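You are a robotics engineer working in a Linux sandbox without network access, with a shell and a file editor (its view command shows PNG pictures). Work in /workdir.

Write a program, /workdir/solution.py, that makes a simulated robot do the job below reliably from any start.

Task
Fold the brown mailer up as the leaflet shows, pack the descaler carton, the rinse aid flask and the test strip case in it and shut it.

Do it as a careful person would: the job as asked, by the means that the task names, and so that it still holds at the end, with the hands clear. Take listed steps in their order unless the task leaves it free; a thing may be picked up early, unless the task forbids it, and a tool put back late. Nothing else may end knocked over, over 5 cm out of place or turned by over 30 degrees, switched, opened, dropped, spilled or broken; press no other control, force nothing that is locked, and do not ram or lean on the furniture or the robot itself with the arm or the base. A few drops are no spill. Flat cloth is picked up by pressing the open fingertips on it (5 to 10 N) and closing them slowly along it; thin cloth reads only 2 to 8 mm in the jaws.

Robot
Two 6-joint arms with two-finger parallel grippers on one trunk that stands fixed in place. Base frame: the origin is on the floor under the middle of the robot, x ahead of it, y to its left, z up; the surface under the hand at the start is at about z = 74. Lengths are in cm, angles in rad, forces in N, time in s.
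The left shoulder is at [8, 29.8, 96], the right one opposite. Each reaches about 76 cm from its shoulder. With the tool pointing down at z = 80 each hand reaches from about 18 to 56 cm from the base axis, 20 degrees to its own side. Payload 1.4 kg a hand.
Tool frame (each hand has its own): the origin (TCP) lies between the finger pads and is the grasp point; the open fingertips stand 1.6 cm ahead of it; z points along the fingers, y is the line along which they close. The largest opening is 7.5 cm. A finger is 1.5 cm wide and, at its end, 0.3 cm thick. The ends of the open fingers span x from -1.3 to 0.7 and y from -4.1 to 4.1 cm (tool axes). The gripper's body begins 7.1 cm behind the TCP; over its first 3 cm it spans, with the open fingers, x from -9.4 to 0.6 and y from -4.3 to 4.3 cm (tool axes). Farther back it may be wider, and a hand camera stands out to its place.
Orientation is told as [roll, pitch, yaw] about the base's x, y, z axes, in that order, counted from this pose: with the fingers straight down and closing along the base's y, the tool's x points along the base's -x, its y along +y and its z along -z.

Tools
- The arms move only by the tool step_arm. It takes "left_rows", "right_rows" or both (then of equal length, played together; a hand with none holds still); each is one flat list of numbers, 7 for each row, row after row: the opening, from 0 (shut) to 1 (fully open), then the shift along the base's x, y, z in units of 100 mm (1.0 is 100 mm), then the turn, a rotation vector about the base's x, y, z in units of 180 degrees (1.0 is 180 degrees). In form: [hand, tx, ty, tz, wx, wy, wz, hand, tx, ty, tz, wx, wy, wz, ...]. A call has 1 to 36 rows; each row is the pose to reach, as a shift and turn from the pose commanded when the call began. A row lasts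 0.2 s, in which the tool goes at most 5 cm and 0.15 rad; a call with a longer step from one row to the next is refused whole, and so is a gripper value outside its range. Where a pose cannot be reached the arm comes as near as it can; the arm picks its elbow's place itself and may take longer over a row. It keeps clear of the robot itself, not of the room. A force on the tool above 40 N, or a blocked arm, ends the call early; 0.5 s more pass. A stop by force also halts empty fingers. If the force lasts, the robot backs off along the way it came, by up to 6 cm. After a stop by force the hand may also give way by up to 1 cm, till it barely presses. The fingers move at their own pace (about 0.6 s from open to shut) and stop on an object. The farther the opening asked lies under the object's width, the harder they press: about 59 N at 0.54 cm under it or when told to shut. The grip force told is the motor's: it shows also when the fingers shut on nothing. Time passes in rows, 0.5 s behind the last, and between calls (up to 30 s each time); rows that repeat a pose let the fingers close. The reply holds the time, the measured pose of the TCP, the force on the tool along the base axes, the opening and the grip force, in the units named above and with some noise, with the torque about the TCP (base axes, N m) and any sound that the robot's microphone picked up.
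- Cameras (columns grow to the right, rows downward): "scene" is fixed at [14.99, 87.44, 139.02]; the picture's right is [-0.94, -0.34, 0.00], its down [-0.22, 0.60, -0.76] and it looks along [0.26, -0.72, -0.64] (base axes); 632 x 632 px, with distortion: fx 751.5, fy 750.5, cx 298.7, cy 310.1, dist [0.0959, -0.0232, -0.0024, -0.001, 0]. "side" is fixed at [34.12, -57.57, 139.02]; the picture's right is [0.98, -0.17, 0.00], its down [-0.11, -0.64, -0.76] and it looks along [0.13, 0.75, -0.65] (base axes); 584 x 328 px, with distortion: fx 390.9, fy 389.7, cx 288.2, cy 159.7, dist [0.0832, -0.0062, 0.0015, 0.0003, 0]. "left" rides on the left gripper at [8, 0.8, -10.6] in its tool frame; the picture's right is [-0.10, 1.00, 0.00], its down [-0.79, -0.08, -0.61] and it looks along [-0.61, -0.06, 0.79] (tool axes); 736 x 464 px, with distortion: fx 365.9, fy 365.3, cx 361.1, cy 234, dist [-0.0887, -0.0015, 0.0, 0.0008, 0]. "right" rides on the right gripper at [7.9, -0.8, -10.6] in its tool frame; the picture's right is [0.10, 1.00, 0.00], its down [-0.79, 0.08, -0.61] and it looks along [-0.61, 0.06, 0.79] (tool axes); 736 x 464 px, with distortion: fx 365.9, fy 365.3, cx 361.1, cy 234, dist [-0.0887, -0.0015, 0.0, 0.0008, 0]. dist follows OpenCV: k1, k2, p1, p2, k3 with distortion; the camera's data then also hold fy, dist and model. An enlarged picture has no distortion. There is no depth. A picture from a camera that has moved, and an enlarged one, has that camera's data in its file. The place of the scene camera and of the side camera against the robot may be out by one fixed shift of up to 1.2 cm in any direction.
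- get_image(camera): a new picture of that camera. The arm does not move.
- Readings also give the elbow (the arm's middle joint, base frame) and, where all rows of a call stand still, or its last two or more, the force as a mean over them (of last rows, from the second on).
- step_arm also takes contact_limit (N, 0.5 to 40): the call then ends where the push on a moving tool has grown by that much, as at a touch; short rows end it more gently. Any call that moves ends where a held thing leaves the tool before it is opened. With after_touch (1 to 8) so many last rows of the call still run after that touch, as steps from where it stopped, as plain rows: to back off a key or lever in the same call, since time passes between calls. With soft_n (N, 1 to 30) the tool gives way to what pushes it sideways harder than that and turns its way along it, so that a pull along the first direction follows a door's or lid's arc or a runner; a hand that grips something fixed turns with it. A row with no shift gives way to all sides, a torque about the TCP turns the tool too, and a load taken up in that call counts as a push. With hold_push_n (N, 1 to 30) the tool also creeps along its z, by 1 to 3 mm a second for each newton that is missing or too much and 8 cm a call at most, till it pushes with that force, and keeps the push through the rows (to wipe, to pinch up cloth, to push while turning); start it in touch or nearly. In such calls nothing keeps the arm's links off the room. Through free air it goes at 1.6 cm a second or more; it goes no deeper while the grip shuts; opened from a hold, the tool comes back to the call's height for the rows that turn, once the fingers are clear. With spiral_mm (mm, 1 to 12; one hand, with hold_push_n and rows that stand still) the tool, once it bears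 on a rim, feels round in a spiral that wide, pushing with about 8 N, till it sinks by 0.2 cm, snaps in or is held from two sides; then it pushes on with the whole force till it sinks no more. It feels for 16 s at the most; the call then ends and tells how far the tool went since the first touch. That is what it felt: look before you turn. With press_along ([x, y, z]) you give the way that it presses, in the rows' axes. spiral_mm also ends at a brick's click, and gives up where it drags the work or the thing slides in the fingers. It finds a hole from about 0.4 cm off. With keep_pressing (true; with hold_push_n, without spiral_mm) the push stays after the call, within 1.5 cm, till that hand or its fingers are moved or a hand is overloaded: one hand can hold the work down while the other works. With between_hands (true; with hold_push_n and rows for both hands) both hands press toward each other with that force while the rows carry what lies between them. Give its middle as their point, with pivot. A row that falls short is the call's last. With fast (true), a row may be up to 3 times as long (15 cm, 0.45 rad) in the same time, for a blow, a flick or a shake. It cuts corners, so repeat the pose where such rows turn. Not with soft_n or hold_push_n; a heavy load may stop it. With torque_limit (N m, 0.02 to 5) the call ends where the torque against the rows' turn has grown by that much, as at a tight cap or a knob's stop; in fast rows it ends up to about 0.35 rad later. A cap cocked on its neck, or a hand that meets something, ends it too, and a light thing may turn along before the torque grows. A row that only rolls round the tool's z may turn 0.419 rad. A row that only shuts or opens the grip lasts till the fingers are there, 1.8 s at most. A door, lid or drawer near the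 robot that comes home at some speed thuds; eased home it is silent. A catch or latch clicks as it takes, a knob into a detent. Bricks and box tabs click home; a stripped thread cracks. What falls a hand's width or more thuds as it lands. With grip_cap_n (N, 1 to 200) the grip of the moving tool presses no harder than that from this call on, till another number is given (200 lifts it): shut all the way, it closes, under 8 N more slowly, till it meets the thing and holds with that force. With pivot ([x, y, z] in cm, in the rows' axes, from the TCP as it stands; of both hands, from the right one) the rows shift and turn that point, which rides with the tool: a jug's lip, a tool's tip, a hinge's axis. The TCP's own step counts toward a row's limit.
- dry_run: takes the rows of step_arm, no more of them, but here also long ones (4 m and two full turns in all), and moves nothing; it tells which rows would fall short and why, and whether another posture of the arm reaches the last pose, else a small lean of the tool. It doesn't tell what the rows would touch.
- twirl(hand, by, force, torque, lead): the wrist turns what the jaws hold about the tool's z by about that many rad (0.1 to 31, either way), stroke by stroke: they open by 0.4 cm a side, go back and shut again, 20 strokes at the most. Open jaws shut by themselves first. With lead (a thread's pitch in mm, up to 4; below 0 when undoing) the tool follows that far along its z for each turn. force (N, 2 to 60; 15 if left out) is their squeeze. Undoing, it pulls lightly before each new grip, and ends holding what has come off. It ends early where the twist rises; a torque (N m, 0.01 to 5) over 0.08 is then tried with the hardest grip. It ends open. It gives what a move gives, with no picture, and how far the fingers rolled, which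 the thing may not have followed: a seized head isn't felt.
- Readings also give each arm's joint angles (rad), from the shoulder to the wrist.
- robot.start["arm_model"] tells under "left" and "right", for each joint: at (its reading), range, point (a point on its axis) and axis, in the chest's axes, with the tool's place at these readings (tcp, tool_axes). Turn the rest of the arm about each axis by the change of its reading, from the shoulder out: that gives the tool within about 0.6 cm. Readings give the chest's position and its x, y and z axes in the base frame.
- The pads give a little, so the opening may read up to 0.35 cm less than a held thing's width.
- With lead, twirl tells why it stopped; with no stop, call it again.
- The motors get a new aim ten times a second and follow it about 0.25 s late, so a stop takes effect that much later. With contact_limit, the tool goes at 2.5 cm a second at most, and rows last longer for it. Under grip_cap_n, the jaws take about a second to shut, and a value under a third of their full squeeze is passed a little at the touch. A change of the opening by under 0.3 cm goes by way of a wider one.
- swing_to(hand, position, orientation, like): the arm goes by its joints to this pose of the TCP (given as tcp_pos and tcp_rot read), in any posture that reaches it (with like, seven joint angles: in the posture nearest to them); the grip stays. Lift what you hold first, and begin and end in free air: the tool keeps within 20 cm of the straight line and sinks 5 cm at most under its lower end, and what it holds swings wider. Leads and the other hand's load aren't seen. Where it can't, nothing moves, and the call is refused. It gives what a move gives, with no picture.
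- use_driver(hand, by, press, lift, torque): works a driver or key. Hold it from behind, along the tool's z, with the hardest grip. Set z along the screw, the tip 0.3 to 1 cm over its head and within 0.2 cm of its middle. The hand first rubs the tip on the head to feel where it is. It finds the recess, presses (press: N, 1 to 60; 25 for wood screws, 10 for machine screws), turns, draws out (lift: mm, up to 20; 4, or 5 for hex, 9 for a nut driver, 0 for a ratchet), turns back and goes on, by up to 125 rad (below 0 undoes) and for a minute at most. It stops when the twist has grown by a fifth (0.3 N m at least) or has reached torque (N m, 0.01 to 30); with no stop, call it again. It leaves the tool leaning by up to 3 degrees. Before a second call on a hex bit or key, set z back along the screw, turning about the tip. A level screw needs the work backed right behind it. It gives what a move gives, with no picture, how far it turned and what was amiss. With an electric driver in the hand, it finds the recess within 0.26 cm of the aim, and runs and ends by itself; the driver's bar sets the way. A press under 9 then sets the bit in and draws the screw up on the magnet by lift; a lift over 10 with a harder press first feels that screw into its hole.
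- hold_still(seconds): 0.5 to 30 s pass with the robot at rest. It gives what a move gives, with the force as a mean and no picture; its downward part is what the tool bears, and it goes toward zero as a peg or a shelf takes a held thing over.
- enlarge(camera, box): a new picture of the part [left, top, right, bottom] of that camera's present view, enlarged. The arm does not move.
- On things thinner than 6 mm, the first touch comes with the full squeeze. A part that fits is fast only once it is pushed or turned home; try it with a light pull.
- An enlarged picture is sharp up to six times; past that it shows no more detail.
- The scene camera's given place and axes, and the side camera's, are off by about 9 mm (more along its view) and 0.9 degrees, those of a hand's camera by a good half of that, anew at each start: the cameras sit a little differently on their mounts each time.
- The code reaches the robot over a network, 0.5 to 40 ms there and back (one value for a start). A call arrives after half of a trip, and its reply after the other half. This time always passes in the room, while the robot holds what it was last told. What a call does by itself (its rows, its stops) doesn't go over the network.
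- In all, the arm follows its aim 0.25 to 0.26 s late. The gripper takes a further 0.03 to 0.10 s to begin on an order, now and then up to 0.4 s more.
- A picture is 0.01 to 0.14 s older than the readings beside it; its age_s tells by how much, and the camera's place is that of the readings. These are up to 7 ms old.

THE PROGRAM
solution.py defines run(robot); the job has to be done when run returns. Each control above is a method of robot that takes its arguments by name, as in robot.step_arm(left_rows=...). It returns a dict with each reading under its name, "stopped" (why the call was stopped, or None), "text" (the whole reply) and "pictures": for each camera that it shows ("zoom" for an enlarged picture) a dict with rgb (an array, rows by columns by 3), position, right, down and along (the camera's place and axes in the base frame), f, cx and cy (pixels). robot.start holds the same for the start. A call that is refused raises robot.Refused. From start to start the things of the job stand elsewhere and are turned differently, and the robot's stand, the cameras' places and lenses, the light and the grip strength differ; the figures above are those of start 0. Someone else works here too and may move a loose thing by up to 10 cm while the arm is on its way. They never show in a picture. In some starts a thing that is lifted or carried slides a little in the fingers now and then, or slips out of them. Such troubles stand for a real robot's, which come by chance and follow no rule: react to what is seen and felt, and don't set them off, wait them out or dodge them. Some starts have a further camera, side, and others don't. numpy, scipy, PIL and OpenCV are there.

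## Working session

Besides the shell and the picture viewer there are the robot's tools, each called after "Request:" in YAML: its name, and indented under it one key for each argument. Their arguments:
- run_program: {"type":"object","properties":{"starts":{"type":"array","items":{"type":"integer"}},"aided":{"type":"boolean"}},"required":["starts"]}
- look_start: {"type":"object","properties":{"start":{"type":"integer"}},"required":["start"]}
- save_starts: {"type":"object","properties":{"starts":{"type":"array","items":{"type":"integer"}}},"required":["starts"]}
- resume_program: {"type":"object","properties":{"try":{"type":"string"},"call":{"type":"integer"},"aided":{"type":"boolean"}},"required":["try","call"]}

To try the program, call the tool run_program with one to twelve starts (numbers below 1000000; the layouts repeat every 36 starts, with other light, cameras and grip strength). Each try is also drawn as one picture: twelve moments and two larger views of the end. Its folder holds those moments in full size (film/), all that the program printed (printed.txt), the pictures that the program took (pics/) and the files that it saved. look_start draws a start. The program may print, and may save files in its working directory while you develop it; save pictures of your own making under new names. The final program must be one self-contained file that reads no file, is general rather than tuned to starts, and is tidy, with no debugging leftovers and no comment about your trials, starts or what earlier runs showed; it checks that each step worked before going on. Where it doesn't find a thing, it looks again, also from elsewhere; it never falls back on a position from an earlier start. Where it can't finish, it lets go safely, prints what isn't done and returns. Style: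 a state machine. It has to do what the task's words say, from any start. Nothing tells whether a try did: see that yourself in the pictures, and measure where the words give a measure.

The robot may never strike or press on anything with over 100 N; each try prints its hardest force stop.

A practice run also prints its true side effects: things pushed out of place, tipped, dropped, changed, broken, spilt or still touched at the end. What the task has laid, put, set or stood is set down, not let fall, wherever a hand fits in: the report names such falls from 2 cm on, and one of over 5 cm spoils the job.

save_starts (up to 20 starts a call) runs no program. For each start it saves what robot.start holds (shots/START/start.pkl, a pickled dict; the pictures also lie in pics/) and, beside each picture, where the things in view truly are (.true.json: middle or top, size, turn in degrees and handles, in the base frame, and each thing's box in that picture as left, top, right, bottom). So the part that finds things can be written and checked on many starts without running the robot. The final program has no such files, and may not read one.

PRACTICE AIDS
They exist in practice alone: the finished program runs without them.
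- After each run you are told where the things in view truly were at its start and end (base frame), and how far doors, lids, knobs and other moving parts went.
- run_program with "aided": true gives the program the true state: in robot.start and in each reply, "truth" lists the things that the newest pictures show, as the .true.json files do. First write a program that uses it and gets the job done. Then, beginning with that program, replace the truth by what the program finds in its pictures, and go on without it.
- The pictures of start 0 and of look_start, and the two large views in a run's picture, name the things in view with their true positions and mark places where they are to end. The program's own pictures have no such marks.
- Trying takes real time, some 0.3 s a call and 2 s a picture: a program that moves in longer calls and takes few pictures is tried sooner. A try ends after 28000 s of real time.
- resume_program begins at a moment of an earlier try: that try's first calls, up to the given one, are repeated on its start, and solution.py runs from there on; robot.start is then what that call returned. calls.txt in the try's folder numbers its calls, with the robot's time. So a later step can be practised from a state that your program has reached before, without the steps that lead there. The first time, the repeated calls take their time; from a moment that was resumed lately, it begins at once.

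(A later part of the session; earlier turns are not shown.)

```bash
cd /workdir; cat src/f_moves.py; cat src/h_crew.py
```

```text
# --------------------------------------------------------------------- moves
# A move is a dict of named paths in the mailer's frame.  It begins with 'over', a
# pose in free air from which the hand looks once more, and ends with 'leave'.
# k is +1 for the right side and -1 for the left.

# For each flap that is lifted from the table: a point on its crease, the way to its
# free edge, its length and the crease's stiffness in N m per rad.
FLAPS = {
    'front': (vec(0, -HALF_DEPTH, 0), -Y, WALL, 0.38),
    'right wing': (vec(8.72, 18.3, 0), X, 6.0, 0.19),
    'left wing': (vec(-8.72, 18.3, 0), -X, 6.0, 0.19),
    'right inner': (vec(17.41, 0, 0), X, 6.89, 0.2),
    'left inner': (vec(-17.41, 0, 0), -X, 6.89, 0.2),
}
SIDE_LEAN = 22
PROPPED = 87
LOWEST_SLOPE = 27
PINCHED_AT = 68
TUCKED_IN = 156
CRANK_HOLD = (-5.5, -2.4)


def key_poses(move):
    return [path[i] for path in move.values() for i in sorted({0, len(path) // 2, len(path) - 1})]


def crease_moment(stiffness, angle):
    return stiffness * (0.47 * angle + 5) * DEG


def gazing(place, target):
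    """The pose at a place from which the hand's camera has a clear view of a target."""
    axes = DOWN
    for _ in range(3):
        sight = target - (place + axes @ vec(8, 0, -10.6))
        axes = aim(sight, Z) @ turn(Y, 21)
    return Pose(place, axes, FULL_WIDTH)


def holding(spot, tail, lean, width=FULL_WIDTH, push=25, brace=0 * X):
    """Fingertips pin a flat panel to the table; `brace` slants the push."""
    def at(up, force=0):
        return tips_at(vec(*spot, CARD + up), -Z, tail, width, force * (brace - Z), lean=lean)

    return {'over': [at(9)], 'down': [at(0.8)], 'press': [at(0, 3), at(0, 3), at(0, push)], 'leave': [at(0), at(1.5), at(10)]}


def prying(flap, along, tail, lean, top):
    """One fingertip pins a flap near its crease and the other scrapes up to its edge; then the hand tips it up."""
    hinge, outward, length, _ = FLAPS[flap]
    inset = max(length + 0.7 - FULL_WIDTH, -0.5)
    wide = length + 0.7 - inset
    pin = hinge + along * cross(Z, outward) + inset * outward + CARD * Z

    def at(angle, width, up=0.0, push=0, on_edge=0.0):
        force = push * (0.22 * sin(lean) * tail - Z)
        pose = tips_at(pin + up * Z, -way(outward, angle + 90), tail, width, force, -outward, lean)
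        pose.torque += cross(0.07 * outward, -on_edge * Z)
        return pose

    def pinched(angle, on_edge):
        span = length - inset * cos(angle)
        return at(angle, span, 0, 21, on_edge).opened(span - 1)

    return {'over': [at(-2, wide, 6)],
            'down': [at(-2, wide, 0.9)],
            'press': [at(-2, wide, 0, 3), at(-2.3, wide, 0, 21, 2)],
            'close': [pinched(-2.3, 2)],
            'lift': [pinched(angle, -angle / 20) for angle in np.linspace(0, top, 5)[1:]],
            'leave': [at(top, FULL_WIDTH, 0, 21), at(top, FULL_WIDTH, 0.3, 2), at(top - 4, FULL_WIDTH, 2),
                      at(top / 2, FULL_WIDTH, 6)]}


def wedging(flap, along, tail, lean, tilt, rest, top):
    """A finger goes under a flap's raised edge, lifts it and pushes it over to the angle `top`."""
    hinge, outward, length, stiffness = FLAPS[flap]
    shut = tilt > 22
    hinge = hinge + along * cross(Z, outward) + 0.3 * shut * outward
    radius, full, slope = length - 1.2, 0.0 if shut else FULL_WIDTH, 90 - tilt

    def on_face(angle, radius, width, force=(0, 0, 0)):
        point = hinge + radius * way(outward, angle) + CARD / 2 * (Z + way(outward, angle - 90) * min(1, angle / 60))
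        return tips_at(point, -way(outward, slope), tail, width, force, outward, lean)

    def at(angle):
        push = crease_moment(stiffness, angle) * 100 / (length if angle < slope else radius)
        inward = np.interp(angle, (30, 70, 100, 140), (5.5, 3, 2.5, 1))
        force = (push * way(outward, angle + 90) - inward * way(outward, angle)) * (angle > rest - 3)
        width = np.interp(angle, (20, 80), (full, 0.4 * full))
        if angle >= slope:
            return on_face(angle, radius, width, force)
        bite = np.interp(angle, (35, 70), (length * sin(10) - 0.3, 1.2))
        point = hinge + CARD / 2 * Z + length * way(outward, angle) - bite * way(outward, slope - 12 * shut)
        return tips_at(point, -way(outward, slope), tail, width, force, outward, lean)

    start = max(rest, 11)
    beside = on_face(0, length + 1, full).raised(0.55) if rest < 22 else at(start).shifted(1.5 * outward)
    return {'over': [beside.raised(6)],
            'down': [beside],
            'meet': [at(start).loaded(), at(start)],
            'fold': [at(angle) for angle in np.linspace(start, top, int((top - start) / 11) + 2)[1:]],
            'back': [at(angle) for angle in np.linspace(top, 98, 4)[1:]] + [at(88).loaded()],
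            'leave': [at(88).drawn(6.5).opened(4.5)]}


def gripping(point, fingers, tail, lean, width=4.0):
    """The jaws come down on either side of a standing panel and shut on it."""
    grip = tips_at(point, fingers, tail, lean=lean)
    return {'over': [grip.drawn(6.5).opened(width)], 'down': [grip.opened(width)], 'shut': [grip],
            'leave': [grip, grip.opened(3), grip.opened(3), grip.drawn(6.5).opened(3)]}


def flap_gripping(mailer, flap, along, angle, end, lean):
    """The jaws near the edge of a standing flap, as if it stood at this angle; the tail points to one end of its crease."""
    hinge, outward, length, _ = FLAPS[flap]
    local, i, across = mailer.moved(Frame(0, 0, 0)), INDEX[flap], cross(Z, outward)
    point = local.origins[i] + local.axes[i] @ (hinge + along * across + (length - 2.4) * outward) - TABLE * Z
    axes = local.folded({flap: angle}).axes[i]
    return gripping(point, -axes @ outward, axes @ across * end, lean)


def cranking(lean):
    """The hand carries the level lid up and forward by its right wing, which folds the back wall."""
    stem = way(X, 95)
    move = gripping(vec(8.72, 16.3, CARD / 2) + 2.0 * stem, -stem, Y, lean, 4.5)
    lid_crease = vec(0, HALF_DEPTH + WALL, CARD / 2)

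    def at(wall, lid, down, effort):
        top = lid_hinge(wall)
        pose = move['shut'][0].turned(turn(X, lid), lid_crease, top - lid_crease)
        force = 9.0 * effort * way(Y, wall + 90) - down * way(Y, wall)
        about_holder = (CRANK_HOLD[0] - 8.72) / 100 * force[1]
        return pose.loaded(force, at=top + 8.72 * X, torque=vec(-0.29 * effort, 0, about_holder))

    last = at(86, 4, 0, 0)
    move.update(
        fold=[at(*stage) for stage in ((15, 0, 0, 0.3), (30, 0, 0, 0.48), (50, 0, 0, 0.7), (70, 0, 2, 0.9), (90, 0, 4, 1),
                                       (110, 3, 5, 1.05), (125, 6, 5, 1.1), (136, 9, 4, 1.12), (145, 11, 3, 1.17))],
        back=[at(*stage) for stage in ((132, 10, 3, 0.75), (118, 8, 2, 0.5), (104, 6, 1, 0.3), (88, 4, 0, 0.1))],
        leave=[last.opened(3.75), last.opened(3.75), last.drawn(7).opened(3.75)])
    return move


def ear_pose(k, j, wall, ear, lean, width=0.0, radius=3.4, height=4.6, facing=None):
    """The jaws astride an ear from above; j is +1 for the back wall and -1 for the front."""
    def along(wall, ear):
        return k * X * cos(ear) + way(j * Y, wall + 90) * sin(ear)

    point = vec(k * 9.49, j * HALF_DEPTH, CARD / 2) + radius * along(wall, ear) + height * way(j * Y, wall)
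    upright = max(wall, 84)
    return tips_at(point, -way(j * Y, upright), -j * along(upright, ear if facing is None else facing), width, lean=lean)


def ear_twisting(k, j, wall, rest):
    """The hand grips an ear from above and turns it well past square."""
    top, lean, start = (149, 30, max(rest, 0)) if j > 0 else (155, 0, max(rest, 22))

    def at(ear, effort):
        return ear_pose(k, j, 89, ear, lean).loaded(torque=j * k * -effort * crease_moment(0.128, ear) * way(j * Y, 89))

    first = ear_pose(k, j, wall, rest, lean, 3.4, 3.2, facing=start).shifted(0.2 * (j < 0) * (rest < 22) * -Y)
    free = ear_pose(k, j, 89, 92, lean, 1.9)
    return {'over': [first.raised(7)],
            'down': [first],
            'shut': [ear_pose(k, j, max(wall, 82), start + 8, lean, width) for width in (2.25, 0)],
            'fold': [at(ear, 1) for ear in np.linspace(start + 20, top, 12)],
            'back': [at(ear, (ear - 90) / 70) for ear in np.linspace(top, 92, 6)[1:]],
            'leave': [free, free, free.raised(7)]}


def propping(k, wall, ear):
    """The hand holds a back ear and turns it so that the back wall stands upright."""
    grip = ear_pose(k, 1, wall, ear, SIDE_LEAN, height=4.4)
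    held = grip.turned(turn(X, PROPPED - wall), vec(0, HALF_DEPTH, CARD / 2))
    free = held.opened(2.25)
    return {'over': [grip.opened(3).raised(7)], 'down': [grip.opened(3)], 'shut': [grip],
            'press': [held, held.loaded(-14 * Z)], 'leave': [held, free, free, free.raised(8)]}


def wall_gripping(k, y, height, lean, push):
    """The hand grips a finished side wall and presses it to the table."""
    move = gripping(vec(k * 9.48, y, height), -Z, Y, lean, 3.0)
    grip = move['shut'][0]
    move['press'] = [grip.loaded(-push * Z, at=vec(k * 9.48, y, height))]
    return move


def fork(k, x, z, tilt, width, inward=0, down=0):
    """The tip of the outer finger at (x, z), with the hand tilted outward, bearing on the side wall's top."""
    pose = tips_at(vec(k * x, -0.4, z), -way(k * X, 90 - tilt), Y, width, jaw=k * X, lean=SIDE_LEAN)
    return pose.loaded(vec(-k * inward, 0, -down), at=vec(k * 9.4, -0.4, 7))


def side_rolling(k, outer, bend):
    """The fingers lift a side wall by its edge, push it upright, sweep its inner half in over the ears and press its top down.

    `outer` is the angle of the outer wall and `bend` that between it and the inner wall.
    """
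    outward = k * X

    def edge(outer, bend):
        return (vec(k * 10.12, -0.4, CARD / 2) + WALL * way(outward, outer) + 0.68 * way(outward, outer + bend / 2)
                + 6.89 * way(outward, outer + bend) + CARD / 2 * way(outward, outer + bend - 90))

    def lifting(outer, more, preload):
        force = 1.0 * way(outward, outer + bend + more + 90) - preload * way(outward, outer + (bend + more) / 2)
        bite = np.interp(bend, (12, 40), (0.9, 1.8)) * way(outward, max(70, outer + bend + more))
        return tips_at(edge(outer, bend + more) - bite, -way(outward, 58), Y, 0, force, lean=SIDE_LEAN)

    def leading(x, z, inward=0, down=0):
        return fork(k, x + 3 * cos(45), z - 3 * sin(45), 45, 3, inward, down)

    if outer > 16:
        start = meet = leading(max(18, k * edge(outer, bend)[0] + 1.5), 6.5)
        lift = []
    else:
        meet = lifting(0, 0, 2.5)
        start = meet.shifted(1.4 * outward - 0.1 * Z)
        lift = [lifting(*stage) for stage in ((4, 12, 2), (12, 19, 1), (22, 22, 0.7), (33, 23, 0.5), (46, 22, 0.5))]
    return {'over': [start.raised(6)],
            'down': [start],
            'meet': [meet],
            'sweep': lift + [leading(*stage) for stage in (
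                (18, 7), (15, 7.3, 1.5), (12, 8.7, 2), (9.3, 8.8, 3, 0.5), (8.5, 8.4, 5, 4), (7.9, 7.9, 4, 6))],
            'bend': [fork(k, 10, z, 45, 3, 2, down) for z, down in ((5, 8), (4.2, 10))],
            'press': [fork(k, 10, z, 45, 3, 2, down) for z, down in ((3.5, 14), (3.4, 17))],
            'upright': [fork(k, 10, 3.6, 24, 3.2, 1, 2), fork(k, 10.6, 2.8, -8, 3.2)],
            'leave': [fork(k, 11, 2.4, 0, 2.8), fork(k, 11, 9.5, 0, 2.8)]}


def side_locking(k, push):
    """The jaws shut on a rolled side wall and slide down it till its tabs snap into the slots."""
    def at(x, z, down=0, width=0.0):
        return fork(k, x, z, -8, 1.6, 0, down).opened(width)

    return {'shut': [at(10.6, 2.8, 4)], 'loosen': [at(10.6, 2.6, 7)], 'slide': [at(10.7, 1.7, push)],
            'open': [at(10.7, 1.7, 0, width) for width in np.linspace(0.6, 2.3, 9)]}


def side_seating(k):
    """Shut fingertips press a side wall's top home."""
    def at(z, push=0):
        return tips_at(vec(k * 9.3, -0.4, z), -Z, Y, 0, -push * Z, lean=SIDE_LEAN)

    return {'over': [at(10)], 'down': [at(8.2)], 'press': [at(7.5, 3), at(7.3, 17)], 'leave': [at(7.3), at(12)]}


def item_grip(name, end, lean, skew=0, along=0):
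    """In an item's own frame, the jaws across it; the gripper's long side points to the given end."""
    size = ITEMS[name][0]
    grip = tips_at(vec(-end * (along + lean / 25), 0, size[2] - 1.25), -Z, turn(Z, skew) @ X * end, lean=max(lean, 0))
    grip = grip.turned(turn(grip.axes[:, 1], -min(lean, 0)), grip.place + 1.3 * grip.axes[:, 2])
    wide = grip.opened(FULL_WIDTH)
    return {'over': [wide.raised(7)], 'near': [wide.raised(2.2)], 'down': [wide], 'shut': [grip]}


def dragging(name, toward, slope, distance):
    """In an item's own frame, two fingertips reach behind it and pull it in the given direction."""
    behind = np.abs(toward) @ ITEMS[name][0] / 2 + 1.9
    hook = tips_at(-behind * toward + 0.6 * Z, -way(toward, slope), Z, 3.0)
    pulled = hook.shifted(distance * toward)
    return {'over': [hook.shifted(2 * toward + 6 * Z)], 'near': [hook.raised(3)], 'down': [hook],
            'pull': [hook.toward(pulled, 0.5), pulled], 'leave': [pulled.shifted(-toward + Z), pulled.raised(7)]}


def lid_hinge(wall):
    return vec(0, HALF_DEPTH, CARD / 2) + WALL * way(Y, wall)


def lid_point(wall, lid, tuck=0, radius=0, out=0):
    """A point on the tuck flap, or with a radius below 0 on the lid; `lid` is the lid's angle to the table."""
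    return lid_hinge(wall) + LID_DEPTH * way(Y, lid) + radius * way(Y, lid + tuck) + out * way(Y, lid + tuck - 90)


def tuck_creasing(wall, rest, tuck_rest, lean):
    """The jaws take the tuck flap by its free edge and bend it well past square."""
    def at(lid, tuck, width=0.0, effort=0.0):
        pose = tips_at(lid_point(wall, lid, tuck, 3.7), -way(Y, max(LOWEST_SLOPE, lid + tuck)), X, width, lean=lean)
        return pose.loaded(-0.6 * effort * way(Y, lid + 90), at=lid_point(wall, lid), torque=0.2 * effort * X)

    first, last = at(rest, tuck_rest, 5), at(max(rest, 17), 64, 3)
    before = first.shifted(4.5 * way(Y, rest + tuck_rest))
    return {'over': [before.raised(4)],
            'down': [before, first],
            'shut': [at(rest + 3, max(tuck_rest, 10), 2.5), at(rest + 5, max(tuck_rest, 17))],
            'fold': [at(*stage) for stage in ((16, 45, 0, 0.7), (21, 67, 0, 0.9), (24, 90, 0, 1), (26, 113, 0, 1.1))],
            'back': [at(22, 88, 0, 0.5), last.opened(0)],
            'leave': [last, last, last.drawn(6)]}


def corner_pinching(wall, rest, tuck_rest, lean):
    """One fingertip bends the tuck flap in till it meets the wings and the other closes on the lid behind it.

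    Held so, the lid is swung till the flap is inside the front wall.
    """
    def at(lid, tuck, spare, effort, out=CARD / 2):
        slope = max(LOWEST_SLOPE, lid + tuck / 2 - 90)
        point, back, outside = lid_point(wall, lid, tuck, 4.6, out), way(Y, slope - 90), way(Y, lid - 90)
        span = (lid_point(wall, lid, out=CARD / 2) - point) @ outside / max(0.05, back @ outside)
        pose = tips_at(point, -way(Y, slope), X, min(FULL_WIDTH, span + spare), jaw=-back, lean=lean)
        return pose.loaded(effort * lid_push(wall, lid, point), at=point)

    def swung(lid):
        pose = pinch.turned(turn(X, lid - top), lid_hinge(wall))
        tips = pose.place + 1.6 * pose.axes[:, 2]
        return pose.loaded(lid_push(wall, lid, tips), at=tips)

    top = max(PINCHED_AT, rest + 25)
    first, pinch = at(rest, tuck_rest, 1, 0, 1.0), at(top, 115, 0, 1).opened(1)
    return {'over': [first.drawn(5)],
            'down': [first],
            'fold': [at(rest + (top - rest) * part, tuck_rest + (112 - tuck_rest) * more, 0.4, more)
                     for part, more in ((0.3, 0.2), (0.58, 0.48), (0.82, 0.76), (1, 1))],
            'shut': [pinch],
            'swing': [swung(lid) for lid in np.linspace(top, TUCKED_IN, int((TUCKED_IN - top) / 15) + 2)[1:]],
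            'leave': lid_pressing(wall, TUCKED_IN, 5, lean)['press']}


def lid_push(wall, lid, point):
    """A force at a point that bends the lid's crease and holds the box down."""
    lever = (point - lid_hinge(wall)) * (0, 1, 1)
    moment, inward = (np.interp(lid, (70, 110, TUCKED_IN), values) for values in ((11, 13, 16), (4, 3.5, 0.5)))
    return (moment * cross(X, lever) / norm(lever) - inward * lever) / norm(lever)


def lid_pressing(wall, rest, pinch, lean):
    """From a pinch of this width, the finger on the tuck flap lifts off and the one on the lid presses it home."""
    def at(lid, slope, width, push, out=CARD / 2):
        point = lid_point(wall, lid, 0, -0.93 * pinch, out)
        return tips_at(point, -way(Y, slope), X, width, -push * Z, Y, lean)

    return {'over': [at(rest, 90, FULL_WIDTH, 0, 6)],
            'down': [at(rest, 90, FULL_WIDTH, 0, 1)],
            'lift': [at(rest + 1, 112, pinch + 0.6, 2.5), at(rest + 2, 100, pinch + 1, 2.5), at(rest + 5, 90, pinch + 2.5, 3)],
            'press': [at(171, 90, FULL_WIDTH, 5), at(180, 90, FULL_WIDTH, 8), at(181, 90, FULL_WIDTH, 11)],
            'leave': [at(180, 90, FULL_WIDTH, 0, out) for out in (0.3, 2, 8)]}

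# ---------------------------------------------------------- moving and looking

LOOKOUTS = ((30, 24, 100), (28, 34, 99), (25, 44, 98), (22, 52, 100))


def locate(views, guess, shapes, reach, doubted=()):
    """The fit of the mailer to the views.

    `shapes` are the crease angles that it may have by now, `reach` is how far it may
    have slid, and the `doubted` creases may stand at any angle.
    """
    def fitted(mailer, slide, loose):
        creases = np.where(np.abs(mailer.angles) > 1, 2.5, 0.3)
        creases[[INDEX[name] for name in loose]] = 10
        return Fit(views, mailer, vec(1, 1, 3) * slide, creases, [0.05, 0.05, 0.05, 0.12, 0.12, 0.12])

    loose = sorted({name for shape in shapes for name in shape})
    fit = fitted(guess, reach, loose)
    fit.align([0, 1, 2], vec(0.4, 0.4, 1.5) * reach, 3 + int(np.log2(reach)))
    fit.refine()
    if shapes:
        placed = fit.mailer()
        chosen = max((placed.folded(shape) for shape in shapes), key=lambda mailer: fitted(mailer, 1, ()).full_score(0 * fit.change))
        fit = fitted(chosen, 1, loose)
        fit.refine((8, 6, 4, 3, 3))
    if doubted:
        fit = fitted(fit.mailer(), 1, doubted)
        for name in doubted:
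            fit.scan(name, np.arange(-16, 112, 8))
        fit = fitted(fit.mailer(), 1, loose)
        fit.refine((8, 6, 4, 3, 3))
    return fit


class Crew(Arms):
    """Takes the hands round the mailer and keeps track of it."""

    def __init__(self, robot):
        super().__init__(robot)
        self.mailer = None
        self.shapes, self.views = [], []
        self.releases = {}

    def body(self, hand):
        return balls(hand, self.pose(hand), self.joints(hand))

    def clearances(self, hand, pose, other):
        q = joints_for(hand, pose)
        if joint_room(q) < -0.02:
            return np.full(6, -99.0)
        body = balls(hand, pose, q)
        load = [(*(pose.place + pose.axes @ vec(x, 0, 1)), 3) for x in (-2.5, 2.5) if hand == self.laden]
        return vec(self.mailer.room(np.vstack([body, *load])), gap(body, other) - 2.8, platform_room(body) - 0.3,
                   table_room(body) - 2, pose.place[2] - TABLE - 4.5, 60 - (body[:, 0] + body[:, 3]).max())

    def route(self, hand, goal):
        """A path through free air to the goal, or None."""
        start, other = self.goal(hand), self.body(OTHER[hand])
        if joint_room(joints_for(hand, goal)) < 0:
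            return None
        needed = np.minimum(1.5, np.minimum(*(self.clearances(hand, pose, other) for pose in (start, goal))) - 0.3)
        needed[1] = max(needed[1], 0)
        home = Pose(vec(32, -26 * SIGN[hand], 99), DOWN, goal.width)
        for via, height in product(([], [home]), (0, 84, 88, 93, 98, 104)):
            first, last = (pose.raised(max(0, height - pose.place[2])) for pose in (start, goal))
            stops = [stop for stop in (start, first, *via, last, goal) if joint_room(joints_for(hand, stop)) > -0.02]
            path = [pose for a, b in zip(stops, stops[1:]) if norm(a.place - b.place) > 0.01 for pose in joint_path(hand, a, b)]
            if all((self.clearances(hand, pose, other) >= needed).all() for pose in path):
                return path or [goal]
        return None

    def reach(self, hand, goal):
        path = self.route(hand, goal)
        if path is None and OTHER[hand] not in self.releases:
            self.park(OTHER[hand], LOOKOUTS[2:])
            path = self.route(hand, goal)
        if path is None:
            raise Setback(f'the {hand} hand finds no way')
        self.play({hand: path}, step=4.4, swing=7.7, hold=1, free=True)

    def park(self, hand, places=LOOKOUTS, avoid=None):
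        """Takes a hand to a place from which it sees the mailer, clear of some balls."""
        middle = self.mailer.frame.points((0, 5, 0))
        for (x, y, z), part in product(places, (0, 0.25, 0.5, 1)):
            ahead = vec(x + 22, -y * SIGN[hand], TABLE)
            pose = gazing(vec(x, -y * SIGN[hand], z), middle + (ahead - middle) * part)
            if ease(hand, [pose])[0] > 0 and (avoid is None or gap(balls(hand, pose), avoid) > 6):
                if norm(self.goal(hand).place - pose.place) < 1 and norm(turn_of(self.goal(hand).axes @ pose.axes.T)) < 15:
                    return
                path = self.route(hand, pose)
                if path:
                    self.play({hand: path}, step=4.4, swing=7.7, hold=1, free=True)
                    return

    def park_both(self):
        for hand in sorted(HANDS, key=lambda hand: self.goal(hand).place[2], reverse=True):
            self.park(hand)

    def look(self, cameras, reach=1.0, doubted=()):
        """Brings the mailer's pose and creases up to date; returns whether it was seen clearly."""
        self.views, fits = [self.view(camera) for camera in cameras], []
        for each in (reach, 3 * reach, 9 * reach):
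            fit = locate(self.views, self.mailer, self.shapes, each, doubted)
            fits.append((fit.share(), fit.mailer()))
            if fits[-1][0] > 0.72:
                break
        share, mailer = max(fits, key=lambda fit: fit[0] - 0.05 * (fit is not fits[0]))
        if share > 0.6:
            self.mailer, self.shapes = mailer, []
        return share > 0.6

    def expect(self, changes, *others):
        """Notes the crease angles that a step should leave, and those that it may leave if it fails."""
        self.mailer = self.mailer.folded(changes)
        self.shapes = [changes, *others] * bool(others)

    def do(self, hand, path, **manner):
        self.play({hand: self.mailer.frame.poses(path)}, **manner)

    def follow(self, hand, path, hinge=None):
        """Takes a loaded hand along a path, allowing at each pose for what it is off.

        Round a hinge that runs along the mailer's x, the hand gives way along the radius.
        """
        frame, arm, given = self.mailer.frame, self.arm[hand], 0.0
        for pose in path:
            radius = 0 * X if hinge is None else (pose.place - hinge) * (0, 1, 1)
            radius = frame.axes @ radius / max(norm(radius), 1)
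            self.play({hand: [frame.pose(pose).moved(given * radius)]}, step=1)
            off = self.error(hand) @ radius
            arm.goal, given = arm.goal.moved(-off * radius), given - off
            self.trim(hand, 0.5)

    def go_over(self, hand, move, frame):
        if OTHER[hand] not in self.releases:
            swept = np.vstack([balls(hand, pose) for pose in frame.poses(key_poses(move)) if joints_for(hand, pose) is not None])
            if gap(self.body(OTHER[hand]), swept) < 6:
                self.park(OTHER[hand], avoid=swept)
        self.reach(hand, frame.pose(move['over'][0]))

    def begin(self, hand, move):
        """Takes the hand over the place of a move, looks once more and goes down."""
        planned = self.mailer.frame
        self.go_over(hand, move, planned)
        if not (self.look([hand]) or OTHER[hand] in self.releases or self.look([OTHER[hand]])):
            raise Setback('the mailer is not seen clearly')
        if not self.mailer.frame.near(planned, 2.5, 7):
            raise Setback('the mailer lies elsewhere now')
        self.releases[hand] = self.mailer.frame.poses(move['over'][::-1])
        self.do(hand, move['over'] + move['down'], hold=1, free=True)
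        self.settle(hand)

    def hold(self, hand, move):
        """Sets a hand to hold the mailer till it is told to let go."""
        self.begin(hand, move)
        self.releases[hand] = self.mailer.frame.poses(move['leave'])
        if 'shut' in move:
            self.shut_on(hand, move['shut'])
        self.do(hand, move['press'], step=0.4 if 'shut' not in move else 1)

    def shut_on(self, hand, path):
        self.do(hand, path, hold=3)
        if self.width(hand) < 0.08:
            raise Setback(f'the {hand} hand has missed the card')

    def back_off(self, hand):
        """Opens the jaws a little, and takes them off whatever they touch and above the mailer."""
        self.releases.pop(hand)
        self.arm[hand].cap, self.arm[hand].bias = FULL_GRIP, np.zeros(6)
        pose = self.pose(hand).opened(min(FULL_WIDTH, self.width(hand) + 2))
        path = [pose, pose, pose.drawn(3)] + [pose.drawn(5).raised(up) for up in (4, 8, 12) if pose.place[2] + up < 94]
        self.play({hand: list(takewhile(lambda pose: joint_room(joints_for(hand, pose)) > -0.02, path))}, step=1.5)

    def let_go(self, hand, path=None):
        """Takes the hand off the mailer, along this path or the one that was kept for it."""
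        kept = self.releases.pop(hand)
        self.arm[hand].cap, self.arm[hand].bias = FULL_GRIP, np.zeros(6)
        self.play({hand: self.mailer.frame.poses(path) if path else kept}, step=1.5)
```

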